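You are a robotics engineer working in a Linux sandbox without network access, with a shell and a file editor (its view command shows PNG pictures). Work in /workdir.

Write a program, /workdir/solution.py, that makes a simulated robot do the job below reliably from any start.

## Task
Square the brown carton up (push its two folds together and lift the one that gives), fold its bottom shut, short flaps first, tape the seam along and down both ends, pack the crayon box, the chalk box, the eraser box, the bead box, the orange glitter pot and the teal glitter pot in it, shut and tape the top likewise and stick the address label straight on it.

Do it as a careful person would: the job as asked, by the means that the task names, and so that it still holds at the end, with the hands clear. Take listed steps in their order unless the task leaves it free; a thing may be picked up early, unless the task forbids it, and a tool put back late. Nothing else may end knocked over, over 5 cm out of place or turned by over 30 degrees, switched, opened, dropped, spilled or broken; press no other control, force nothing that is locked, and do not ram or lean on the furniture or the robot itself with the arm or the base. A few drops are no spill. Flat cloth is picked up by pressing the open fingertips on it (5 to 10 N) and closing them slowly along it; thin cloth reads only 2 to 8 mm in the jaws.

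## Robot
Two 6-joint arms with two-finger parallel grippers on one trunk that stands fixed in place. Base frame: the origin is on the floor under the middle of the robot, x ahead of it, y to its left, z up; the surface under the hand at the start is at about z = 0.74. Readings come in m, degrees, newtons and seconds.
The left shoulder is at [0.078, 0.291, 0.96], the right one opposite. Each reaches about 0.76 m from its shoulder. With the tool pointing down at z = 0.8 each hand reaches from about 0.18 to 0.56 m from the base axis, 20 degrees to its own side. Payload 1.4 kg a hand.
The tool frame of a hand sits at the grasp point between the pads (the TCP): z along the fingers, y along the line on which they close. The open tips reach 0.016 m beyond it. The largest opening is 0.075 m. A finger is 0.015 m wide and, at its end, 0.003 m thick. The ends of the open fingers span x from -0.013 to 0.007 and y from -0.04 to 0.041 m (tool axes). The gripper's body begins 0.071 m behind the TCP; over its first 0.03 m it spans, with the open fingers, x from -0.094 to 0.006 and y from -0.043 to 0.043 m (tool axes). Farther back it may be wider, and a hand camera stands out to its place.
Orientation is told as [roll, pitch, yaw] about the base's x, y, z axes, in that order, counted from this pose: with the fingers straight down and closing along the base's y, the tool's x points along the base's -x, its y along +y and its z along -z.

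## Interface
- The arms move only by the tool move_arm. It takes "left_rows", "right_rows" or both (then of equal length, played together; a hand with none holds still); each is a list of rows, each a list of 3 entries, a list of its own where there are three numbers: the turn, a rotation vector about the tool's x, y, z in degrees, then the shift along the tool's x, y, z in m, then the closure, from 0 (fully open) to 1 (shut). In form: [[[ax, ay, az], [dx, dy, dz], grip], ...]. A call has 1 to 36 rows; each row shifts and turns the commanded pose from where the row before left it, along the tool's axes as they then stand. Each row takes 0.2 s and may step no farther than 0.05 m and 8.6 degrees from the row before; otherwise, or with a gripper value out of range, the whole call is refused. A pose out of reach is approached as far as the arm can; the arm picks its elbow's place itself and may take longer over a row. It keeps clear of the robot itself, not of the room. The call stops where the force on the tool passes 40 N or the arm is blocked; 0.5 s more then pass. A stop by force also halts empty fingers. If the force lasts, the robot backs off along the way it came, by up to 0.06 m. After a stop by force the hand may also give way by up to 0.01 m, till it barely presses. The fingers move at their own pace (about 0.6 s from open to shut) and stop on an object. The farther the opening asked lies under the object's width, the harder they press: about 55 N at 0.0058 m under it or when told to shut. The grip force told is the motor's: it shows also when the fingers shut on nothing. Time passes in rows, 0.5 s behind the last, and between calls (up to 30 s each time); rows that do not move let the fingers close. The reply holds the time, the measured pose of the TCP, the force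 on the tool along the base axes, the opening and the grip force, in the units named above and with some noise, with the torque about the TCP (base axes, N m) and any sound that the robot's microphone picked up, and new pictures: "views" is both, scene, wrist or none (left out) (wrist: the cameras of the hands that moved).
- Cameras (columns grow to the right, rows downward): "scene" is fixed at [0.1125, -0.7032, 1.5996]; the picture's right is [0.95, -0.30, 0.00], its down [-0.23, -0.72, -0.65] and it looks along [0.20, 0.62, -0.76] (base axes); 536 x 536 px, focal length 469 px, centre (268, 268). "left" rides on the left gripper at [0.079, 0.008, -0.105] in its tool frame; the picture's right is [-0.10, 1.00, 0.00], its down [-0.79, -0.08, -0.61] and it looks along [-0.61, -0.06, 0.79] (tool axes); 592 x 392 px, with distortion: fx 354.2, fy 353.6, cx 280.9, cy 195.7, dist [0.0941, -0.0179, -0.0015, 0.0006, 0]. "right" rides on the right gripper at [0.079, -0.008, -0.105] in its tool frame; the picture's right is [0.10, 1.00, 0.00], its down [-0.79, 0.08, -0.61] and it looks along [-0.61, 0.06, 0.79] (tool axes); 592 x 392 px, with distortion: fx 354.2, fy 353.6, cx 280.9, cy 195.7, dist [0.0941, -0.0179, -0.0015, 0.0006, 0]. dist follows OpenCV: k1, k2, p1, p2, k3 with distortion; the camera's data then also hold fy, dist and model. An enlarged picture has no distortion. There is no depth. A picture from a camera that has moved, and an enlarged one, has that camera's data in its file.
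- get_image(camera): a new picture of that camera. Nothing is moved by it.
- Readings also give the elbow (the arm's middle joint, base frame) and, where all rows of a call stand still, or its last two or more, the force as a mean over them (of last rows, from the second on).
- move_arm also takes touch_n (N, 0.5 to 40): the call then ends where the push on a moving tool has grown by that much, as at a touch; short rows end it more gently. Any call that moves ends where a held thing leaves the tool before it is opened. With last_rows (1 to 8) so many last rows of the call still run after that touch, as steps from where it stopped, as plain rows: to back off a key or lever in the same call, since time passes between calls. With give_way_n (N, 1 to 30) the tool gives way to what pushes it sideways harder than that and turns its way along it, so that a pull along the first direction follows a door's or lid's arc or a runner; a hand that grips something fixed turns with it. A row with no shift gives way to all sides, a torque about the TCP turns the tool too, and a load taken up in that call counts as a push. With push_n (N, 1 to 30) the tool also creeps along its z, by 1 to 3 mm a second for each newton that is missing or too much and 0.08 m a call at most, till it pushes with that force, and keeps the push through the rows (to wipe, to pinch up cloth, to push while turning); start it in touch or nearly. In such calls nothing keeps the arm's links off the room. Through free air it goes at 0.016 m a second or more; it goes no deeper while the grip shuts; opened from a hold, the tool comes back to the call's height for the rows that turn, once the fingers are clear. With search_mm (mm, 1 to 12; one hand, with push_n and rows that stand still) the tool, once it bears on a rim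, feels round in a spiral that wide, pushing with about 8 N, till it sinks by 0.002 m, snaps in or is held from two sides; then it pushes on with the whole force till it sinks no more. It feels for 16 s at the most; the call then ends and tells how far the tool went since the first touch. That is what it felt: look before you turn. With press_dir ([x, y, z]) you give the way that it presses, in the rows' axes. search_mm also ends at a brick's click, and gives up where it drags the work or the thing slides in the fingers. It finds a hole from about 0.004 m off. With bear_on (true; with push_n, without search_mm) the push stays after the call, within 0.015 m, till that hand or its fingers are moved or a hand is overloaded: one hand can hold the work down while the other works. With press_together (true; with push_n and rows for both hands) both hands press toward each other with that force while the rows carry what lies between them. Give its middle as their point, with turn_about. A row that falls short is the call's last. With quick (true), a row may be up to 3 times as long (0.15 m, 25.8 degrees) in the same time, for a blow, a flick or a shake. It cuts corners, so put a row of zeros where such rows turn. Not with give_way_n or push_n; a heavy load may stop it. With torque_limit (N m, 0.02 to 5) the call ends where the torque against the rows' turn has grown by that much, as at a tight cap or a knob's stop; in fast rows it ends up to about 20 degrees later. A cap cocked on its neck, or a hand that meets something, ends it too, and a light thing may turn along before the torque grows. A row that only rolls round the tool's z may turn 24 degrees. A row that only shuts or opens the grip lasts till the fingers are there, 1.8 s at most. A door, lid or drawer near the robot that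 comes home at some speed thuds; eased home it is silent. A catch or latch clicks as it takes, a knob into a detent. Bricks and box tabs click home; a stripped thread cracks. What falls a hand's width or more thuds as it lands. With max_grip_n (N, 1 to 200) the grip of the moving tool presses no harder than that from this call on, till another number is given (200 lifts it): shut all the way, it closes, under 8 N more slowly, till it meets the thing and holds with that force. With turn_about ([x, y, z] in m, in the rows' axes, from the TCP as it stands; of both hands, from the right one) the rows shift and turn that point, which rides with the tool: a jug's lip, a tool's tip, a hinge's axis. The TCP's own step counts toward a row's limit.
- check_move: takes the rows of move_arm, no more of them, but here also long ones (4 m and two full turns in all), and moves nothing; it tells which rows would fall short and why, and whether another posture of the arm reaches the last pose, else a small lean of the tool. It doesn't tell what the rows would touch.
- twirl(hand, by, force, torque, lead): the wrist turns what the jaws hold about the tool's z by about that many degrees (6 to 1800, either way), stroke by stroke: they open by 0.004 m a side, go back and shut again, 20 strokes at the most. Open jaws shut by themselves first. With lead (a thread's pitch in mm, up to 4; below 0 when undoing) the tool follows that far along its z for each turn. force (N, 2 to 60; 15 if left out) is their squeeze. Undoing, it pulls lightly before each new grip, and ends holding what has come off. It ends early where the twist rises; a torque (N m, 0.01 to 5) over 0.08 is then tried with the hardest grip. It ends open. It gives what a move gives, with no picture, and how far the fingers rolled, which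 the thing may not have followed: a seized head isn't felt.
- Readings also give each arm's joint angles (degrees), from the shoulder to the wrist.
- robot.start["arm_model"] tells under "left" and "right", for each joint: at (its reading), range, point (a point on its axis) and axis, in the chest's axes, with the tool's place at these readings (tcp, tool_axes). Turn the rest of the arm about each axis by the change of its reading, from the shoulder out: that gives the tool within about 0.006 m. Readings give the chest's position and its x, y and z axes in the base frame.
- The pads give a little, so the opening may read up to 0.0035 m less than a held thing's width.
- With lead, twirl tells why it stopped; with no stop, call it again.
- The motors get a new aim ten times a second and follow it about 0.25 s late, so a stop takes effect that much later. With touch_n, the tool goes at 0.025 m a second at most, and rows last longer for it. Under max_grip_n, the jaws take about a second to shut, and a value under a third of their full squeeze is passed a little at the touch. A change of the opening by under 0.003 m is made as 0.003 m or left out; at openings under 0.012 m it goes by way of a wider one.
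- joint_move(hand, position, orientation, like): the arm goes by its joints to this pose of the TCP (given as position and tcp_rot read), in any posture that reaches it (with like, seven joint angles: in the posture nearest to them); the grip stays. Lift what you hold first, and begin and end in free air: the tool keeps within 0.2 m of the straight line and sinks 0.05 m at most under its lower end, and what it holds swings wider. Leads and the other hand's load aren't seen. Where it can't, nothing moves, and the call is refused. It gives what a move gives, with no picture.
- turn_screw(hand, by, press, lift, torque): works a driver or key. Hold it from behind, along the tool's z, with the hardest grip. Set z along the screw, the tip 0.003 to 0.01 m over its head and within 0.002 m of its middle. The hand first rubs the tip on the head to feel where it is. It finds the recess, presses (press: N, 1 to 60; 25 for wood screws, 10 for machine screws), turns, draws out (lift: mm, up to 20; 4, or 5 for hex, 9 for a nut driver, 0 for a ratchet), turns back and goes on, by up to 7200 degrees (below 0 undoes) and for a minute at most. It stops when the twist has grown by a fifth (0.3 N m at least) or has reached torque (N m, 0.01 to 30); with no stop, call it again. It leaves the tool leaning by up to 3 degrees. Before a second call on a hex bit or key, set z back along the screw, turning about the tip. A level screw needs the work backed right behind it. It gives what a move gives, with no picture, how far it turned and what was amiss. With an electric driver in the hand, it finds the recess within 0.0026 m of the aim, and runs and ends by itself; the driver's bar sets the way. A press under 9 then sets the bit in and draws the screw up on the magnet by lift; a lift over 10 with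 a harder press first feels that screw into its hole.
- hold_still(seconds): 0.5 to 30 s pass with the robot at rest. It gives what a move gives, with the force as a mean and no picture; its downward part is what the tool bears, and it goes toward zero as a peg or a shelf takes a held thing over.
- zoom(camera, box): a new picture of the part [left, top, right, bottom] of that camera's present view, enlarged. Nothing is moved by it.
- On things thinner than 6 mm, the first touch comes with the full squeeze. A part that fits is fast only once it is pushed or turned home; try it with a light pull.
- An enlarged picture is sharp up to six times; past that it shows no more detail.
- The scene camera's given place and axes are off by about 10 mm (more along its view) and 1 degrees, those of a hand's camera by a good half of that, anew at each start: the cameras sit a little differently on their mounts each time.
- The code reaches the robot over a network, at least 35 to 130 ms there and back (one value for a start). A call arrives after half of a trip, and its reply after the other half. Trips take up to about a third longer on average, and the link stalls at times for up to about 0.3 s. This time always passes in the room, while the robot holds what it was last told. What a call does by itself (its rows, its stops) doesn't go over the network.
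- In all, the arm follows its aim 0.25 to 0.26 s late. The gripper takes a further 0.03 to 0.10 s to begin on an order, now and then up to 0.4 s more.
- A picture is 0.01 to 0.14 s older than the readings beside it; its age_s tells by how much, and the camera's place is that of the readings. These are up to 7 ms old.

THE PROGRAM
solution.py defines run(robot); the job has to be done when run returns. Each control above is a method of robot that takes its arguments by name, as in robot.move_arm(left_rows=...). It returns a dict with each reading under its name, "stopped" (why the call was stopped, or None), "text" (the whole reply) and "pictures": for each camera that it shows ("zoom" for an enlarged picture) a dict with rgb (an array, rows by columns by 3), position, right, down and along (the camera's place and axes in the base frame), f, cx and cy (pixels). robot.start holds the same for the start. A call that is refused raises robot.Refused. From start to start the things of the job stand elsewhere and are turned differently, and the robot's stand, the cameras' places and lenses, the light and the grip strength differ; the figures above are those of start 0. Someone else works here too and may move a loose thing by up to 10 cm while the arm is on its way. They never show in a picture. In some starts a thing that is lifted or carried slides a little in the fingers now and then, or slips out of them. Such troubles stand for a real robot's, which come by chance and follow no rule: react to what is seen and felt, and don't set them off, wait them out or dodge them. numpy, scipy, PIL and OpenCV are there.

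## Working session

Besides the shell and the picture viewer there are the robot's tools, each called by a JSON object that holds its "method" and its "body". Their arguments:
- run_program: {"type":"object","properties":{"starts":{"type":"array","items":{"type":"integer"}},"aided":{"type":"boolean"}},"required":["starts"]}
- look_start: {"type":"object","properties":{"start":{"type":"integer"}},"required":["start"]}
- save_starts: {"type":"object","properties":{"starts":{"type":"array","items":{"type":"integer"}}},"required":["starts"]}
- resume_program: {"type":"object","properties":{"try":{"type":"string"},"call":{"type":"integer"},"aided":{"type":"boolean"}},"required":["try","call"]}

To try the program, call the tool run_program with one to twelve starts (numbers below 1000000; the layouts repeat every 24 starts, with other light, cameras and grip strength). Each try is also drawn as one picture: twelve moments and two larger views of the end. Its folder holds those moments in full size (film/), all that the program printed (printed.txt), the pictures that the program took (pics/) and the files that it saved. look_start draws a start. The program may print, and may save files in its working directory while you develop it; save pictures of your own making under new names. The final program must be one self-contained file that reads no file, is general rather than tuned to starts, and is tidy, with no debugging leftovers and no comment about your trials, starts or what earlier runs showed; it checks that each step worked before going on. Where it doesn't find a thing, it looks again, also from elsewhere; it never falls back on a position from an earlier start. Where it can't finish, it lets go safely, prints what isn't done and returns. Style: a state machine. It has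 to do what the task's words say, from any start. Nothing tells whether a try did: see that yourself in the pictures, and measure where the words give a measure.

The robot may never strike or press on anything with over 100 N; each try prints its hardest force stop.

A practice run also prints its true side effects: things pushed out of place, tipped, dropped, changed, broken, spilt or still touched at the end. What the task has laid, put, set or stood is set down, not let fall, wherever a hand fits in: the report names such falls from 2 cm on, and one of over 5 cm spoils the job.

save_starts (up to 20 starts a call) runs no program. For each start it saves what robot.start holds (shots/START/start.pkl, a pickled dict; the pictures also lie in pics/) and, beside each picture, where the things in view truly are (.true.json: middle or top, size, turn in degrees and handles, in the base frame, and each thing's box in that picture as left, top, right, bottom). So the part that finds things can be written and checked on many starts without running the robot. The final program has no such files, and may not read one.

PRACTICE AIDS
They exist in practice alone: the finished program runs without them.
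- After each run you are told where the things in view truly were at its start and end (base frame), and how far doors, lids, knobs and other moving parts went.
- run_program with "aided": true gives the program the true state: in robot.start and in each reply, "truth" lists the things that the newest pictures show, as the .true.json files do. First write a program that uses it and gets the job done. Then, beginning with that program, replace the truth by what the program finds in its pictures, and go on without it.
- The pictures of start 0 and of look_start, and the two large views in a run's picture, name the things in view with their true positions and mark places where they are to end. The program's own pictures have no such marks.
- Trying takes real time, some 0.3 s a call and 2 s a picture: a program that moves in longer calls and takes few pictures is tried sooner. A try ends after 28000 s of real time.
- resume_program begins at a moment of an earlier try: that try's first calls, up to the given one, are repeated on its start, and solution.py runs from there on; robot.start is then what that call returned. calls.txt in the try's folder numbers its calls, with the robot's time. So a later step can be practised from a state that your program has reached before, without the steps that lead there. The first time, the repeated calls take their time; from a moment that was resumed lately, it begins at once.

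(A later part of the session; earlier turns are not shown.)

```bash
cd /workdir && W=210 bash dev/r.sh 146_start76 | head -50; W=200 bash dev/r.sh 145_start90 | grep -E "hold|attitude| 68 | on | out |pinned|leaned|both|!!"; bash dev/s.sh 144 | cut -c1-200; cat tmp/dryA.txt tmp/dryB.txt | cut -c1-220
```

```text
== centre #788 t1464 wall 0
  attitudes (20,21,22) (15,-85,-50) (15,-85,-50)
  attitudes (20,20,20) (48,82,-31) (48,82,-31)
  slide 3 of 3 (0,79,-15,0,-79,-15) (134,133,133)
#798 t1485 clamp l (535,31,760) e(-4,2,-13) r(1,1,0) f(-4,-9,0) w0 F13 L(-10,9,-10) | r (431,-97,774) e(0,0,1) r(0,1,0) f(7,8,-2) w0 F11 L(10,-9,10)
#799 t1486 clamp l (536,31,761) e(-4,2,-12) r(0,0,0) f(-5,-9,0) w0 F13 L(-10,9,-10) | r (431,-97,774) e(0,0,1) r(0,1,0) f(7,8,-2) w0 F13 L(10,-9,10)
#800 t1487 clamp l (523,26,760) e(-8,3,-14) r(0,2,0) f(-4,-10,0) w0 F14 L(-10,9,-10) | r (428,-107,769) e(2,-1,-4) r(-1,1,-1) f(3,4,2) w0 F7 L(-6,9,5)
#801 t1488 clamp l (511,21,759) e(-10,3,-14) r(0,2,-1) f(-2,-11,0) w0 F13 L(-10,9,-10) | r (422,-116,767) e(1,-1,-6) r(-1,2,-1) f(2,4,3) w0 F6 L(-10,9,7)
   #803 carton (481,-60,788) -30 th90 (3,26,0,2) o0.75 c1.64 s1.00 |  Kb:90 Fb:90 Rb:90
== centre #803 t1490 wall 28
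  attitudes (20,16) (15,-85,-50) (15,-85,-50)
  attitudes (19,18) (43,75,-50) (43,75,-50)
  slide 2 of 2 (60,79,-15,-60,-79,-15) (165,165)
#811 t1509 shove [0. 0.] l (579,-25,774) e(1,6,0) r(0,-1,0) f(0,-2,-3) w0 F9 L(10,-9,10) | r (380,-91,770) e(-4,-2,-4) r(0,2,0) f(4,5,-1) w0 F4 L(16,9,-24)
#812 t1509 shove [0.5 0.4] l (578,-26,774) e(0,5,1) r(0,0,0) f(0,-2,-2) w0 F7 L(10,-9,10) | r (381,-90,769) e(-4,-2,-4) r(0,2,0) f(3,4,-1) w0 F4 L(16,9,-24)
#813 t1510 shove [0.9 0.7] l (579,-26,774) e(1,5,0) r(0,0,0) f(-1,-2,-2) w0 F5 L(10,-9,10) | r (383,-90,771) e(-2,-1,-3) r(0,1,0) f(3,4,-1) w0 F4 L(16,9,-24)
#814 t1511 shove [1.3 0.9] l (579,-26,774) e(1,5,0) r(0,0,0) f(-1,-2,-2) w0 F9 L(10,-9,10) | r (383,-90,771) e(-2,-1,-2) r(0,1,0) f(3,4,-1) w0 F4 L(16,9,-24)
#815 t1512 shove [1.7 1.1] l (579,-26,774) e(1,5,0) r(0,0,0) f(-1,-3,-2) w0 F10 L(10,-9,10) | r (383,-90,771) e(-2,-1,-2) r(0,1,0) f(3,4,-1) w0 F3 L(16,9,-24)
#816 t1513 shove [2.1 1.2] l (578,-27,774) e(0,5,1) r(0,0,0) f(-1,-3,-2) w0 F6 L(10,-9,10) | r (383,-90,771) e(-2,-1,-3) r(0,1,0) f(3,4,-1) w0 F4 L(16,9,-24)
#817 t1513 shove [2.4 1.4] l (578,-27,774) e(0,5,1) r(0,0,0) f(-2,-3,-2) w0 F4 L(10,-9,10) | r (383,-90,771) e(-2,-1,-2) r(0,1,0) f(3,4,-1) w0 F5 L(16,9,-24)
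#818 t1514 shove [2.8 1.6] l (578,-27,774) e(0,4,1) r(0,0,0) f(-2,-3,-2) w0 F8 L(10,-9,10) | r (383,-90,772) e(-2,-1,-2) r(0,1,0) f(3,4,-1) w0 F4 L(16,9,-24)
#819 t1515 shove [3.1 1.8] l (579,-27,774) e(1,4,0) r(0,0,0) f(-2,-4,-2) w0 F7 L(10,-9,10) | r (382,-90,771) e(-2,-1,-2) r(0,1,0) f(3,4,-1) w0 F3 L(16,9,-24)
#820 t1516 shove [3.5 2. ] l (579,-27,774) e(1,4,0) r(0,0,0) f(-2,-4,-2) w0 F7 L(10,-9,10) | r (382,-90,771) e(-2,-1,-2) r(0,1,0) f(4,5,-1) w0 F4 L(16,9,-24)
#821 t1517 shove [3.8 2.2] l (578,-28,774) e(0,3,1) r(0,0,0) f(-2,-4,-2) w0 F4 L(10,-9,10) | r (382,-90,771) e(-2,-1,-2) r(0,1,-1) f(3,4,-1) w0 F4 L(16,9,-24)
#822 t1518 shove [4.  2.4] l (577,-29,774) e(-1,2,1) r(0,0,0) f(-2,-4,-2) w0 F5 L(10,-9,10) | r (383,-90,771) e(-2,-1,-2) r(0,1,-1) f(3,4,-1) w0 F3 L(16,9,-24)
   #824 carton (480,-59,788) -32 th90 (0,23,-1,2) o0.74 c1.62 s0.99 |  Kb:90 Fb:90 Lb:90
== centre #824 t1519 wall 63
== fold #824 t1519 wall 63
end #824 t1519 wall 63 ['fold the top shut and tape it', 'stick the label on', 'put the tape gun back']

  hold left L (-0.09, 64, -1) (30,28,26,23,21,16,11)
  hold left R (0.08, -56, 1) (44,42,36,29,23,31,36)
  attitude right (15,14,9,19,20,19,20,19,20,19,20,19,20,19,20,19,20,19,20,19,20) (29,51,-81)
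#257 68 l (-90,28,60) e(0,-2,1) r2 f(-2,0,-4) w3 | r (-20,32,125) e(-1,-2,-14) r2 f(1,0,3) w0 T(486,-62,861) -37  Kb:74 Lb:88 Rb:89
#264 on l (-90,28,58) e(0,-2,-1) r1 f(-2,0,-5) w3 | r (68,38,66) e(1,7,3) r2 f(0,0,-5) w0 T(486,-61,861) -37  Kb:77 Lb:88 Rb:89
#266 out l (-134,19,58) e(-1,1,-5) r1 f(-3,-1,1) w20 | r (70,44,63) e(1,7,0) r2 f(0,-1,-5) w0 T(480,-63,861) -39  Kb:79 Lb:88 Rb:89
#269 pinned l (-135,20,58) e(-2,1,-4) r0 f(-2,-1,1) w20 | r (69,44,56) e(0,4,5) r2 f(0,0,-13) w0 T(480,-63,861) -39  Kb:90 Lb:90 Rb:90
#277 leaned l (-75,-20,114) e(1,1,-4) r1 f(-6,1,2) w45 | r (69,43,56) e(-1,5,4) r2 f(0,0,-13) w0 T(481,-62,861) -39  Kb:90 Fb:30 Lb:90 Rb:90
#283 both l (-61,7,58) e(7,-3,9) r3 f(2,0,-16) w70 | r (69,43,56) e(0,5,4) r2 f(0,0,-13) w0 T(481,-61,861) -39  Kb:90 Fb:90 Lb:90 Rb:90
--- 144_start82: make_room#109 make_room#136 make_room#160 make_room#172 make_room#180 make_room#206 make_room#234 place_flat#235 
TROUBLE make_room the bead box is not held @make_room:2980>take:2964
end #235 t331 wall 173 ['square the carton up', 'fold the bottom shut and tape it', 'pack the crayon box', 'pack the chalk box', 'pack the eraser box', 'pack the bead box', 'pack the orange glitter po
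  #153 t218 move_arm !! stopped in row 4 (left hand): the held thing left the tool; the commanded pose is now the measured one sto
L0 sim 925s cpu 105s {'make_room': 4, 'place_flat': 2, 'pack': 6, 'return_gun': 1}  TODO []
        slide 13 of 13 (-80,90,12,80,-90,12) (23,37,48,47,54,65,67,63,61,62,66,69,66)
      HIT ('bottom', 'short_flaps:body.move(right=[(self.toe[-2].shifted(.012 * Z), FREE), self.toe[3]],', 'arms') -6
      HIT ('bottom', 'left_flap:body.move(left=[(closure(.02), FREE)] * 2 + [self.turn[6], drawn_back(', 'left', 'stand') -4
      HIT ('bottom', 'left_flap:body.move(left=[(closure(.02), FREE)] * 2 + [self.turn[6], drawn_back(', 'arms') -4
      HIT ('bottom', 'left_flap:body.move(right=(self.pin[1], -6 * Z), speed=.04); arms("flat")', 'arms') -4
      HIT ('bottom', 'left_flap:body.move(right=-13 * Z); dbg("pinned")', 'arms') -4
      HIT ('top', 'left_flap:body.move(left=[(closure(.02), FREE)] * 2 + [self.turn[6], drawn_back(', 'left', 'stand') -20
      HIT ('top', 'left_flap:body.move(left=[(closure(.02), FREE)] * 2 + [self.turn[6], drawn_back(', 'arms') -20
      HIT ('top', 'left_flap:body.move(right=(self.pin[1], -6 * Z), speed=.04); arms("flat")', 'arms') -20
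      HIT ('top', 'left_flap:body.move(right=-13 * Z); dbg("pinned")', 'arms') -20
      HIT ('top', 'right_flap:body.approach("left", lean[0].shifted(.015 * Z), closure(.045), 0)', 'left', 'stand') -15
      HIT ('top', 'roll:self.body.move(right=(self.pose(x, z, lean), self.seam.R @ push), spee', 'right', 'stand') -16
      HIT ('top', 'take:body.move(right=on, speed=.05)', 'right', 'feeder') -12
      HIT ('top', 'take:body.move(right=[closure(.022), closure(.014), 1, 1, 1])', 'right', 'feeder') -12
      HIT ('top', 'take:body.move(right=[1, *drawn], speed=.04)', 'right', 'feeder') -11
L1 sim 974s cpu 104s {'make_room': 3, 'place_flat': 2, 'pack': 7, 'return_gun': 2}  TODO []
        slide 8 of 8 (-80,90,12,80,-90,12) (96,95,85,77,70,59,45,35)
        slide 3 of 3 (0,79,-15,0,-79,-15) (137,137,137)
      HIT ('bottom', 'short_flaps:body.move(right=[(self.toe[-2].shifted(.012 * Z), FREE), self.toe[3]],', 'arms') -14
      HIT ('top', 'left_flap:body.move(left=[(closure(.02), FREE)] * 2 + [self.turn[6], drawn_back(', 'left', 'stand') -20
      HIT ('top', 'left_flap:body.move(left=[(closure(.02), FREE)] * 2 + [self.turn[6], drawn_back(', 'arms') -20
      HIT ('top', 'left_flap:body.move(right=(self.pin[1], -6 * Z), speed=.04); arms("flat")', 'arms') -20
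      HIT ('top', 'left_flap:body.move(right=-13 * Z); dbg("pinned")', 'arms') -20
      HIT ('top', 'right_flap:body.approach("left", lean[0].shifted(.015 * Z), closure(.045), 0)', 'left', 'stand') -14
      HIT ('top', 'take:body.move(right=on, speed=.05)', 'right', 'feeder') -7
      HIT ('top', 'take:body.move(right=[closure(.022), closure(.014), 1, 1, 1])', 'right', 'feeder') -7
      HIT ('top', 'take:body.move(right=[1, *drawn], speed=.04)', 'right', 'feeder') -11
      HIT ('top', 'bring:self.body.travel("right", self.pose(LAYING[0], .05), pace=.7)', 'right', 'feeder') -11
label: the label is out of reach
label: the label is out of reach
label: the label is out of reach
label: the label is out of reach
label: the label is out of reach
label: giving up
L2 sim 906s cpu 107s {'make_room': 2, 'place_flat': 2, 'pack': 6, 'return_gun': 2}  TODO ['stick the label on']
        slide 7 of 7 (-150,90,12,150,-90,12) (67,90,113,136,159,170,176)
      TROUBLE label the label is out of reach @self.labelling = Labelling(body, eyes.places["feeder"].shift
      TROUBLE label the label is out of reach @self.labelling = Labelling(body, eyes.places["feeder"].shift
      TROUBLE label the label is out of reach @self.labelling = Labelling(body, eyes.places["feeder"].shift
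      TROUBLE label the label is out of reach @self.labelling = Labelling(body, eyes.places["feeder"].shift
      TROUBLE label the label is out of reach @self.labelling = Labelling(body, eyes.places["feeder"].shift
        slide 6 of 6 (0,79,-15,0,-79,-15) (135,135,135,135,135,135)
      HIT ('bottom', 'short_flaps:body.move(right=[(self.toe[-2].shifted(.012 * Z), FREE), self.toe[3]],', 'arms') -14
      HIT ('top', 'left_flap:body.move(left=[(closure(.02), FREE)] * 2 + [self.turn[6], drawn_back(', 'left', 'stand') -20
      HIT ('top', 'left_flap:body.move(left=[(closure(.02), FREE)] * 2 + [self.turn[6], drawn_back(', 'arms') -20
      HIT ('top', 'left_flap:body.move(right=(self.pin[1], -6 * Z), speed=.04); arms("flat")', 'arms') -20
      HIT ('top', 'left_flap:body.move(right=-13 * Z); dbg("pinned")', 'arms') -20
      HIT ('top', 'right_flap:body.approach("left", lean[0].shifted(.015 * Z), closure(.045), 0)', 'left', 'stand') -17
L3 sim 941s cpu 91s {'make_room': 2, 'place_flat': 1, 'pack': 7, 'return_gun': 2}  TODO []
        slide 7 of 7 (20,79,-15,20,-79,-15) (132,132,132,132,133,133,133)
      HIT ('bottom', 'short_flaps:body.move(right=[(self.toe[-2].shifted(.012 * Z), FREE), self.toe[3]],', 'arms') -14
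      HIT ('top', 'left_flap:body.move(left=[(closure(.02), FREE)] * 2 + [self.turn[6], drawn_back(', 'left', 'stand') -20
      HIT ('top', 'left_flap:body.move(left=[(closure(.02), FREE)] * 2 + [self.turn[6], drawn_back(', 'arms') -20
      HIT ('top', 'left_flap:body.move(right=(self.pin[1], -6 * Z), speed=.04); arms("flat")', 'arms') -20
      HIT ('top', 'left_flap:body.move(right=-13 * Z); dbg("pinned")', 'arms') -20
      HIT ('top', 'right_flap:body.approach("left", lean[0].shifted(.015 * Z), closure(.045), 0)', 'left', 'stand') -18
      HIT ('top', 'take:body.move(right=on, speed=.05)', 'right', 'feeder') -6
      HIT ('top', 'take:body.move(right=[closure(.022), closure(.014), 1, 1, 1])', 'right', 'feeder') -6
      HIT ('top', 'take:body.move(right=[1, *drawn], speed=.04)', 'right', 'feeder') -9
      HIT ('top', 'bring:self.body.travel("right", self.pose(LAYING[0], .05), pace=.7)', 'right', 'feeder') -12
L4 sim 931s cpu 89s {'make_room': 4, 'place_flat': 1, 'pack': 6, 'return_gun': 1}  TODO []
      HIT ('bottom', 'short_flaps:body.move(right=[(self.toe[-2].shifted(.012 * Z), FREE), self.toe[3]],', 'arms') -14
      HIT ('top', 'left_flap:body.move(left=[(closure(.02), FREE)] * 2 + [self.turn[6], drawn_back(', 'left', 'stand') -20
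      HIT ('top', 'left_flap:body.move(left=[(closure(.02), FREE)] * 2 + [self.turn[6], drawn_back(', 'arms') -20
      HIT ('top', 'left_flap:body.move(right=(self.pin[1], -6 * Z), speed=.04); arms("flat")', 'arms') -20
      HIT ('top', 'left_flap:body.move(right=-13 * Z); dbg("pinned")', 'arms') -20
      HIT ('top', 'right_flap:body.approach("left", lean[0].shifted(.015 * Z), closure(.045), 0)', 'left', 'stand') -18
      HIT ('top', 'take:body.move(right=on, speed=.05)', 'right', 'feeder') -11
      HIT ('top', 'take:body.move(right=[closure(.022), closure(.014), 1, 1, 1])', 'right', 'feeder') -11
      HIT ('top', 'take:body.move(right=[1, *drawn], speed=.04)', 'right', 'feeder') -11
L5 sim 962s cpu 102s {'make_room': 2, 'place_flat': 2, 'pack': 7, 'return_gun': 2}  TODO []
        slide 5 of 5 (-150,-90,12,150,-90,12) (97,78,60,43,28)
        slide 7 of 7 (0,79,-15,0,-79,-15) (137,137,137,137,137,137,137)
      HIT ('bottom', 'short_flaps:body.move(right=[(self.toe[-2].shifted(.012 * Z), FREE), self.toe[3]],', 'arms') -14
      HIT ('top', 'left_flap:body.move(left=[(closure(.02), FREE)] * 2 + [self.turn[6], drawn_back(', 'left', 'stand') -20
      HIT ('top', 'left_flap:body.move(left=[(closure(.02), FREE)] * 2 + [self.turn[6], drawn_back(', 'arms') -20
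      HIT ('top', 'left_flap:body.move(right=(self.pin[1], -6 * Z), speed=.04); arms("flat")', 'arms') -20
      HIT ('top', 'left_flap:body.move(right=-13 * Z); dbg("pinned")', 'arms') -20
      HIT ('top', 'right_flap:body.approach("left", lean[0].shifted(.015 * Z), closure(.045), 0)', 'left', 'stand') -18
      HIT ('top', 'take:body.move(right=on, speed=.05)', 'right', 'feeder') -9
      HIT ('top', 'take:body.move(right=[closure(.022), closure(.014), 1, 1, 1])', 'right', 'feeder') -9
      HIT ('top', 'take:body.move(right=[1, *drawn], speed=.04)', 'right', 'feeder') -11
L6 sim 968s cpu 95s {'make_room': 4, 'place_flat': 2, 'pack': 6, 'return_gun': 1}  TODO []
        slide 4 of 4 (-150,0,12,150,0,12) (92,109,126,142)
      HIT ('bottom', 'take_gun:body.move(right=pose, speed=.05)', 'right', 'feeder') 3
      HIT ('bottom', 'take_gun:body.move(right=[1, 1, 1, 1], max_grip_n=200); arms("gun", ["right"])', 'right', 'feeder') 3
      HIT ('bottom', 'short_flaps:body.move(right=[(self.toe[-2].shifted(.012 * Z), FREE), self.toe[3]],', 'arms') -14
      HIT ('top', 'left_flap:body.move(left=[(closure(.02), FREE)] * 2 + [self.turn[6], drawn_back(', 'left', 'stand') -20
      HIT ('top', 'left_flap:body.move(left=[(closure(.02), FREE)] * 2 + [self.turn[6], drawn_back(', 'arms') -20
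      HIT ('top', 'left_flap:body.move(right=(self.pin[1], -6 * Z), speed=.04); arms("flat")', 'arms') -20
      HIT ('top', 'left_flap:body.move(right=-13 * Z); dbg("pinned")', 'arms') -20
      HIT ('top', 'right_flap:body.approach("left", lean[0].shifted(.015 * Z), closure(.045), 0)', 'left', 'stand') -19
      HIT ('top', 'take:body.approach("right", before, closure(.03), 0)', 'right', 'feeder') -11
      HIT ('top', 'take:body.move(right=on, speed=.05)', 'right', 'feeder') -19
      HIT ('top', 'take:body.move(right=[closure(.022), closure(.014), 1, 1, 1])', 'right', 'feeder') -19
      HIT ('top', 'take:body.move(right=[1, *drawn], speed=.04)', 'right', 'feeder') -14
L7 sim 987s cpu 100s {'make_room': 4, 'place_flat': 1, 'pack': 7, 'return_gun': 2}  TODO []
        slide 5 of 5 (0,79,-15,0,-79,-15) (137,137,137,137,137)
      HIT ('bottom', 'short_flaps:body.move(right=[(self.toe[-2].shifted(.012 * Z), FREE), self.toe[3]],', 'arms') -14
      HIT ('top', 'left_flap:body.move(left=[(closure(.02), FREE)] * 2 + [self.turn[6], drawn_back(', 'left', 'stand') -20
      HIT ('top', 'left_flap:body.move(left=[(closure(.02), FREE)] * 2 + [self.turn[6], drawn_back(', 'arms') -20
      HIT ('top', 'left_flap:body.move(right=(self.pin[1], -6 * Z), speed=.04); arms("flat")', 'arms') -20
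      HIT ('top', 'left_flap:body.move(right=-13 * Z); dbg("pinned")', 'arms') -20
      HIT ('top', 'right_flap:body.approach("left", lean[0].shifted(.015 * Z), closure(.045), 0)', 'left', 'stand') -18
      HIT ('top', 'take:body.move(right=on, speed=.05)', 'right', 'feeder') -10
< truncated lines 150-206 >
...REE)] * 2 + [self.turn[6], drawn_back(', 'left', 'stand') -20
      HIT ('top', 'left_flap:body.move(left=[(closure(.02), FREE)] * 2 + [self.turn[6], drawn_back(', 'arms') -20
      HIT ('top', 'left_flap:body.move(right=(self.pin[1], -6 * Z), speed=.04); arms("flat")', 'arms') -20
      HIT ('top', 'left_flap:body.move(right=-13 * Z); dbg("pinned")', 'arms') -20
      HIT ('top', 'right_flap:body.approach("left", lean[0].shifted(.015 * Z), closure(.045), 0)', 'left', 'stand') -16
      HIT ('top', 'take:body.move(right=on, speed=.05)', 'right', 'feeder') -17
      HIT ('top', 'take:body.move(right=[closure(.022), closure(.014), 1, 1, 1])', 'right', 'feeder') -17
      HIT ('top', 'take:body.move(right=[1, *drawn], speed=.04)', 'right', 'feeder') -11
      HIT ('top', 'bring:self.body.travel("right", self.pose(LAYING[0], .05), pace=.7)', 'right', 'feeder') -2
L13 sim 980s cpu 104s {'make_room': 5, 'place_flat': 2, 'pack': 6, 'return_gun': 1}  TODO []
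        slide 7 of 7 (-150,0,12,150,0,12) (29,44,60,76,91,107,122)
      HIT ('bottom', 'short_flaps:body.move(right=[(self.toe[-2].shifted(.012 * Z), FREE), self.toe[3]],', 'arms') -14
      HIT ('top', 'left_flap:body.move(left=[(closure(.02), FREE)] * 2 + [self.turn[6], drawn_back(', 'left', 'stand') -20
      HIT ('top', 'left_flap:body.move(left=[(closure(.02), FREE)] * 2 + [self.turn[6], drawn_back(', 'arms') -20
      HIT ('top', 'left_flap:body.move(right=(self.pin[1], -6 * Z), speed=.04); arms("flat")', 'arms') -20
      HIT ('top', 'left_flap:body.move(right=-13 * Z); dbg("pinned")', 'arms') -20
      HIT ('top', 'right_flap:body.approach("left", lean[0].shifted(.015 * Z), closure(.045), 0)', 'left', 'stand') -17
      HIT ('top', 'take:body.move(right=on, speed=.05)', 'right', 'feeder') -11
      HIT ('top', 'take:body.move(right=[closure(.022), closure(.014), 1, 1, 1])', 'right', 'feeder') -11
      HIT ('top', 'take:body.move(right=[1, *drawn], speed=.04)', 'right', 'feeder') -11
L14 sim 922s cpu 100s {'make_room': 2, 'place_flat': 2, 'pack': 6, 'return_gun': 2}  TODO []
        slide 2 of 2 (-150,-90,12,150,-90,12) (70,52)
        slide 3 of 3 (0,79,-15,0,-79,-15) (137,137,137)
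      HIT ('bottom', 'short_flaps:body.move(right=[(self.toe[-2].shifted(.012 * Z), FREE), self.toe[3]],', 'arms') -14
      HIT ('top', 'pick:body.move(left=pose, speed=.06)', 'left', 'orange glitter pot') 3
      HIT ('top', 'shut:self.move(**{hand: [1] * 3}, max_grip_n=force)', 'left', 'orange glitter pot') 3
      HIT ('top', 'left_flap:body.move(left=[(closure(.02), FREE)] * 2 + [self.turn[6], drawn_back(', 'left', 'stand') -20
      HIT ('top', 'left_flap:body.move(left=[(closure(.02), FREE)] * 2 + [self.turn[6], drawn_back(', 'arms') -20
      HIT ('top', 'left_flap:body.move(right=(self.pin[1], -6 * Z), speed=.04); arms("flat")', 'arms') -20
      HIT ('top', 'left_flap:body.move(right=-13 * Z); dbg("pinned")', 'arms') -20
      HIT ('top', 'right_flap:body.approach("left", lean[0].shifted(.015 * Z), closure(.045), 0)', 'left', 'stand') -17
      HIT ('top', 'take:body.move(right=on, speed=.05)', 'right', 'feeder') -5
      HIT ('top', 'take:body.move(right=[closure(.022), closure(.014), 1, 1, 1])', 'right', 'feeder') -5
      HIT ('top', 'take:body.move(right=[1, *drawn], speed=.04)', 'right', 'feeder') -11
      HIT ('top', 'bring:self.body.travel("right", self.pose(LAYING[0], .05), pace=.7)', 'right', 'feeder') -5
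      HIT ('top', 'stick:body.move(right=self.off(.045), speed=.04)', 'arms') -4
L15 sim 949s cpu 101s {'make_room': 2, 'place_flat': 2, 'pack': 8, 'return_gun': 1}  TODO []
        slide 3 of 3 (-150,-90,12,150,-90,12) (66,66,68)
      HIT ('bottom', 'short_flaps:body.move(right=[(self.toe[-2].shifted(.012 * Z), FREE), self.toe[3]],', 'arms') -14
      HIT ('top', 'left_flap:body.move(left=[(closure(.02), FREE)] * 2 + [self.turn[6], drawn_back(', 'left', 'stand') -20
      HIT ('top', 'left_flap:body.move(left=[(closure(.02), FREE)] * 2 + [self.turn[6], drawn_back(', 'arms') -20
      HIT ('top', 'left_flap:body.move(right=(self.pin[1], -6 * Z), speed=.04); arms("flat")', 'arms') -20
      HIT ('top', 'left_flap:body.move(right=-13 * Z); dbg("pinned")', 'arms') -20
      HIT ('top', 'right_flap:body.approach("left", lean[0].shifted(.015 * Z), closure(.045), 0)', 'left', 'stand') -18
      HIT ('top', 'take:body.move(right=[1, *drawn], speed=.04)', 'right', 'feeder') -10
      HIT ('top', 'bring:self.body.travel("right", self.pose(LAYING[0], .05), pace=.7)', 'right', 'feeder') -10
L16 sim 992s cpu 100s {'make_room': 6, 'place_flat': 2, 'pack': 6, 'return_gun': 1}  TODO []
        slide 7 of 7 (-150,0,12,150,0,12) (45,58,71,84,97,110,122)
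      HIT ('bottom', 'short_flaps:body.move(right=[(self.toe[-2].shifted(.012 * Z), FREE), self.toe[3]],', 'arms') -14
      HIT ('top', 'left_flap:body.move(left=[(closure(.02), FREE)] * 2 + [self.turn[6], drawn_back(', 'left', 'stand') -20
      HIT ('top', 'left_flap:body.move(left=[(closure(.02), FREE)] * 2 + [self.turn[6], drawn_back(', 'arms') -20
      HIT ('top', 'left_flap:body.move(right=(self.pin[1], -6 * Z), speed=.04); arms("flat")', 'arms') -20
      HIT ('top', 'left_flap:body.move(right=-13 * Z); dbg("pinned")', 'arms') -20
      HIT ('top', 'right_flap:body.approach("left", lean[0].shifted(.015 * Z), closure(.045), 0)', 'left', 'stand') -20
      HIT ('top', 'take:body.move(right=on, speed=.05)', 'right', 'feeder') -11
      HIT ('top', 'take:body.move(right=[closure(.022), closure(.014), 1, 1, 1])', 'right', 'feeder') -11
      HIT ('top', 'take:body.move(right=[1, *drawn], speed=.04)', 'right', 'feeder') -12
L17 sim 965s cpu 88s {'make_room': 1, 'place_flat': 1, 'pack': 10, 'return_gun': 1}  TODO []
      HIT ('bottom', 'short_flaps:body.move(right=[(self.toe[-2].shifted(.012 * Z), FREE), self.toe[3]],', 'arms') -26
      HIT ('bottom', 'press_flap:body.bear("right", [(pose, force(*key)) for pose, key in zip(way[2:], ', 'arms') -4
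      HIT ('top', 'pick:body.move(left=pose, speed=.06)', 'left', 'teal glitter pot') 1
      HIT ('top', 'shut:self.move(**{hand: [1] * 3}, max_grip_n=force)', 'left', 'teal glitter pot') 1
      HIT ('top', 'pick:body.move(left=pose.shifted(.06 * Z), speed=.1)', 'left', 'teal glitter pot') 1
      HIT ('top', 'draw_in:body.approach("left", tip_at(spots[0] + .02 * Z, R), 1, 0)', 'left', 'orange glitter pot') -11
      HIT ('top', 'draw_in:body.move(left=[tip_at(spots[0], R), -4 * Z], speed=.04); arms("on", [', 'left', 'orange glitter pot') -7
      HIT ('top', 'draw_in:body.bear("left", [(tip_at(spot, R), -4 * Z) for spot in spots[1:]], v', 'left', 'orange glitter pot') -7
      HIT ('top', 'left_flap:body.move(left=[(closure(.02), FREE)] * 2 + [self.turn[6], drawn_back(', 'left', 'stand') -7
      HIT ('top', 'left_flap:body.move(left=[(closure(.02), FREE)] * 2 + [self.turn[6], drawn_back(', 'arms') -7
      HIT ('top', 'left_flap:body.move(right=(self.pin[1], -6 * Z), speed=.04); arms("flat")', 'arms') -7
      HIT ('top', 'left_flap:body.move(right=-13 * Z); dbg("pinned")', 'arms') -7
      HIT ('top', 'right_flap:body.approach("left", lean[0].shifted(.015 * Z), closure(.045), 0)', 'left', 'stand') -4
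      HIT ('top', 'take:body.move(right=on, speed=.05)', 'right', 'feeder') -8
      HIT ('top', 'take:body.move(right=[closure(.022), closure(.014), 1, 1, 1])', 'right', 'feeder') -8
      HIT ('top', 'take:body.move(right=[1, *drawn], speed=.04)', 'right', 'feeder') -12
      HIT ('top', 'bring:self.body.travel("right", self.pose(LAYING[0], .05), pace=.7)', 'right', 'feeder') -16
L18 sim 977s cpu 95s {'make_room': 2, 'place_flat': 2, 'pack': 7, 'return_gun': 2}  TODO []
        slide 10 of 10 (70,90,12,70,-90,12) (20,7,13,20,6,9,11,18,21,10)
        slide 6 of 6 (0,79,-15,0,-79,-15) (137,137,137,137,137,137)
      HIT ('bottom', 'drag:self.move(*((pose, pull - force * Z) for pose, pull in zip(poses, pull', 'arms') -4
      HIT ('bottom', 'short_flaps:body.move(right=[(self.toe[-2].shifted(.012 * Z), FREE), self.toe[3]],', 'arms') -14
      HIT ('top', 'left_flap:body.move(left=[(closure(.02), FREE)] * 2 + [self.turn[6], drawn_back(', 'left', 'stand') -20
      HIT ('top', 'left_flap:body.move(left=[(closure(.02), FREE)] * 2 + [self.turn[6], drawn_back(', 'arms') -20
      HIT ('top', 'left_flap:body.move(right=(self.pin[1], -6 * Z), speed=.04); arms("flat")', 'arms') -20
      HIT ('top', 'left_flap:body.move(right=-13 * Z); dbg("pinned")', 'arms') -20
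      HIT ('top', 'right_flap:body.approach("left", lean[0].shifted(.015 * Z), closure(.045), 0)', 'left', 'stand') -18
      HIT ('top', 'take:body.move(right=on, speed=.05)', 'right', 'feeder') -20
      HIT ('top', 'take:body.move(right=[closure(.022), closure(.014), 1, 1, 1])', 'right', 'feeder') -20
      HIT ('top', 'take:body.move(right=[1, *drawn], speed=.04)', 'right', 'feeder') -10
L19 sim 968s cpu 106s {'make_room': 4, 'place_flat': 2, 'pack': 6, 'return_gun': 1}  TODO []
        slide 10 of 10 (-150,90,12,150,90,12) (124,124,124,124,125,125,125,125,126,126)
      HIT ('bottom', 'short_flaps:body.move(right=[(self.toe[-2].shifted(.012 * Z), FREE), self.toe[3]],', 'arms') -14
      HIT ('top', 'left_flap:body.move(left=[(closure(.02), FREE)] * 2 + [self.turn[6], drawn_back(', 'left', 'stand') -20
      HIT ('top', 'left_flap:body.move(left=[(closure(.02), FREE)] * 2 + [self.turn[6], drawn_back(', 'arms') -20
      HIT ('top', 'left_flap:body.move(right=(self.pin[1], -6 * Z), speed=.04); arms("flat")', 'arms') -20
      HIT ('top', 'left_flap:body.move(right=-13 * Z); dbg("pinned")', 'arms') -20
      HIT ('top', 'right_flap:body.approach("left", lean[0].shifted(.015 * Z), closure(.045), 0)', 'left', 'stand') -19
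      HIT ('top', 'begin:self.body.approach("right", self.pose(wall - .03, -LEG, -15), None, 0)', 'right', 'card') 2
      HIT ('top', 'take:body.move(right=on, speed=.05)', 'right', 'feeder') -8
      HIT ('top', 'take:body.move(right=[closure(.022), closure(.014), 1, 1, 1])', 'right', 'feeder') -8
      HIT ('top', 'take:body.move(right=[1, *drawn], speed=.04)', 'right', 'feeder') -11
      HIT ('top', 'bring:self.body.travel("right", self.pose(LAYING[0], .05), pace=.7)', 'right', 'feeder') -7
L20 sim 938s cpu 105s {'make_room': 2, 'place_flat': 2, 'pack': 6, 'return_gun': 2}  TODO []
      !! slow survey 15
        slide 3 of 3 (-150,-90,12,150,-90,12) (57,42,28)
        slide 7 of 7 (0,79,-15,0,-79,-15) (136,136,136,136,136,136,136)
      HIT ('bottom', 'short_flaps:body.move(right=[(self.toe[-2].shifted(.012 * Z), FREE), self.toe[3]],', 'arms') -14
      HIT ('top', 'left_flap:body.move(left=[(closure(.02), FREE)] * 2 + [self.turn[6], drawn_back(', 'left', 'stand') -20
      HIT ('top', 'left_flap:body.move(left=[(closure(.02), FREE)] * 2 + [self.turn[6], drawn_back(', 'arms') -20
      HIT ('top', 'left_flap:body.move(right=(self.pin[1], -6 * Z), speed=.04); arms("flat")', 'arms') -20
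      HIT ('top', 'left_flap:body.move(right=-13 * Z); dbg("pinned")', 'arms') -20
      HIT ('top', 'right_flap:body.approach("left", lean[0].shifted(.015 * Z), closure(.045), 0)', 'left', 'stand') -18
      HIT ('top', 'take:body.move(right=on, speed=.05)', 'right', 'feeder') -5
      HIT ('top', 'take:body.move(right=[closure(.022), closure(.014), 1, 1, 1])', 'right', 'feeder') -5
      HIT ('top', 'take:body.move(right=[1, *drawn], speed=.04)', 'right', 'feeder') -10
      HIT ('top', 'bring:self.body.travel("right", self.pose(LAYING[0], .05), pace=.7)', 'right', 'feeder') -12
L21 sim 897s cpu 81s {'make_room': 2, 'place_flat': 2, 'pack': 7, 'return_gun': 1}  TODO []
        slide 3 of 3 (-150,0,12,150,0,12) (133,144,156)
      HIT ('bottom', 'short_flaps:body.move(right=[(self.toe[-2].shifted(.012 * Z), FREE), self.toe[3]],', 'arms') -14
      HIT ('top', 'left_flap:body.move(left=[(closure(.02), FREE)] * 2 + [self.turn[6], drawn_back(', 'left', 'stand') -20
      HIT ('top', 'left_flap:body.move(left=[(closure(.02), FREE)] * 2 + [self.turn[6], drawn_back(', 'arms') -20
      HIT ('top', 'left_flap:body.move(right=(self.pin[1], -6 * Z), speed=.04); arms("flat")', 'arms') -20
      HIT ('top', 'left_flap:body.move(right=-13 * Z); dbg("pinned")', 'arms') -20
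      HIT ('top', 'right_flap:body.approach("left", lean[0].shifted(.015 * Z), closure(.045), 0)', 'left', 'stand') -19
      HIT ('top', 'take:body.move(right=on, speed=.05)', 'right', 'feeder') -12
      HIT ('top', 'take:body.move(right=[closure(.022), closure(.014), 1, 1, 1])', 'right', 'feeder') -12
      HIT ('top', 'take:body.move(right=[1, *drawn], speed=.04)', 'right', 'feeder') -11
      HIT ('top', 'bring:self.body.travel("right", self.pose(LAYING[0], .05), pace=.7)', 'right', 'feeder') -1
L22 sim 920s cpu 83s {'make_room': 4, 'place_flat': 2, 'pack': 6, 'return_gun': 1}  TODO []
        slide 5 of 5 (-150,0,12,150,0,12) (128,138,148,155,156)
      HIT ('bottom', 'short_flaps:body.move(right=[(self.toe[-2].shifted(.012 * Z), FREE), self.toe[3]],', 'arms') -14
      HIT ('top', 'left_flap:body.move(left=[(closure(.02), FREE)] * 2 + [self.turn[6], drawn_back(', 'left', 'stand') -20
      HIT ('top', 'left_flap:body.move(left=[(closure(.02), FREE)] * 2 + [self.turn[6], drawn_back(', 'arms') -20
      HIT ('top', 'left_flap:body.move(right=(self.pin[1], -6 * Z), speed=.04); arms("flat")', 'arms') -20
      HIT ('top', 'left_flap:body.move(right=-13 * Z); dbg("pinned")', 'arms') -20
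      HIT ('top', 'right_flap:body.approach("left", lean[0].shifted(.015 * Z), closure(.045), 0)', 'left', 'stand') -15
      HIT ('top', 'take:body.move(right=[1, *drawn], speed=.04)', 'right', 'feeder') -10
      HIT ('top', 'bring:self.body.travel("right", self.pose(LAYING[0], .05), pace=.7)', 'right', 'feeder') -10
L23 sim 973s cpu 103s {'make_room': 3, 'place_flat': 2, 'pack': 7, 'return_gun': 2}  TODO []
        slide 6 of 6 (-150,0,12,150,0,12) (123,128,132,136,139,142)
        slide 6 of 6 (0,79,-15,0,-79,-15) (134,134,134,134,134,134)
      HIT ('bottom', 'short_flaps:body.move(right=[(self.toe[-2].shifted(.012 * Z), FREE), self.toe[3]],', 'arms') -14
      HIT ('top', 'left_flap:body.move(left=[(closure(.02), FREE)] * 2 + [self.turn[6], drawn_back(', 'left', 'stand') -20
      HIT ('top', 'left_flap:body.move(left=[(closure(.02), FREE)] * 2 + [self.turn[6], drawn_back(', 'arms') -20
      HIT ('top', 'left_flap:body.move(right=(self.pin[1], -6 * Z), speed=.04); arms("flat")', 'arms') -20
      HIT ('top', 'left_flap:body.move(right=-13 * Z); dbg("pinned")', 'arms') -20
      HIT ('top', 'right_flap:body.approach("left", lean[0].shifted(.015 * Z), closure(.045), 0)', 'left', 'stand') -16
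      HIT ('top', 'take:body.move(right=on, speed=.05)', 'right', 'feeder') -7
      HIT ('top', 'take:body.move(right=[closure(.022), closure(.014), 1, 1, 1])', 'right', 'feeder') -7
      HIT ('top', 'take:body.move(right=[1, *drawn], speed=.04)', 'right', 'feeder') -11
      HIT ('top', 'bring:self.body.travel("right", self.pose(LAYING[0], .05), pace=.7)', 'right', 'feeder') -8
```

```bash
cd /workdir; wc -l src/*.py; grep -n "def left_flap" -A75 src/g2_flaps.py
```

```text
   160 src/a_head.py
   248 src/b_arm.py
   158 src/c_cam.py
   462 src/d_body.py
   172 src/e_flat.py
    72 src/f_carton.py
   241 src/g1_square.py
   241 src/g2_flaps.py
   175 src/g3_tape.py
    32 src/g4_turn.py
   190 src/g5_pack.py
   152 src/g6_label.py
   449 src/g7_see.py
   477 src/h_job.py
  3229 total
206:    def left_flap(self):
207-        """The left hand turns the left flap over the short ones, and a right fingertip pins it."""
208-        body, footed = self.body, self.body.right.force.any()
209-        if not footed:
210-            body.approach("left", self.turn[0], closure(.035), 0)
211-        body.move(left=[self.turn[1], 1, 1, 1, 1, self.turn[2], (self.turn[3], -4 * Z)], speed=.05, spin=25)
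212-        if not body.left.pinching:
213-            raise Trouble("the left flap is not between the jaws")
214-        if footed:
215-            body.move(right=[(pose, FREE) for pose in self.lift], speed=.08, spin=25)
216-        body.bear("left", [(pose, -6 * Z) for pose in self.turn[4:6]], vec(.5, .5, 1)); dbg("68")
217-        if norm(body.left.lag) > .018 or not body.left.pinching:
218-            raise Trouble("the left flap does not turn")
219-        self.follow(self.shut(NEAR, FAR).folded([LEFT], self.pinned), bend=(0, 0, 0, 4))
220-        body.right.presses_at = TIP
221-        body.approach("right", self.pin[0].shifted(.03 * Z), 1, 0); arms("above")
222-        body.move(right=(self.pin[0], -6 * Z), speed=.06); dbg("on")
223-        body.move(left=[(closure(.02), FREE)] * 2 + [self.turn[6], drawn_back(self.turn[6], .02)], speed=.08); dbg("out")
224-        body.move(right=(self.pin[1], -6 * Z), speed=.04); arms("flat")
225-        body.move(right=-13 * Z); dbg("pinned")
226-        body.things["carton"] = self.shut(NEAR, FAR, LEFT)
227-        if abs(body.right.lag[2]) > .012:
228-            raise Trouble("the left flap does not go down")
229-
230-    def right_flap(self):
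231-        """The left hand leans the right flap in, presses it down and holds both long flaps with its open jaws."""
232-        body, lean = self.body, self.lean
233-        body.approach("left", lean[0].shifted(.015 * Z), closure(.045), 0)
234-        self.follow(self.shut(NEAR, FAR, LEFT), bend=(0, 0, 5, 0))
235-        if norm(body.right.tip - self.pin[1] @ TIP) > .028:
236-            raise Trouble("the left flap has slipped from under the finger")
237-        body.move(left=[*lean[:2], 1, 1, 1, 1, *lean[2:6], *[closure(.045)] * 3, lean[6]], speed=.08, spin=30); dbg("leaned")
238-        body.things["carton"] = self.shut(NEAR, FAR, LEFT).folded([RIGHT], 32)
239-        carton = hold_shut(body, self.eyes, body.things["carton"])
240-        body.move(right=[FREE, body.right.aimed.shifted(.04 * Z)], speed=.1)
241-        return carton
```

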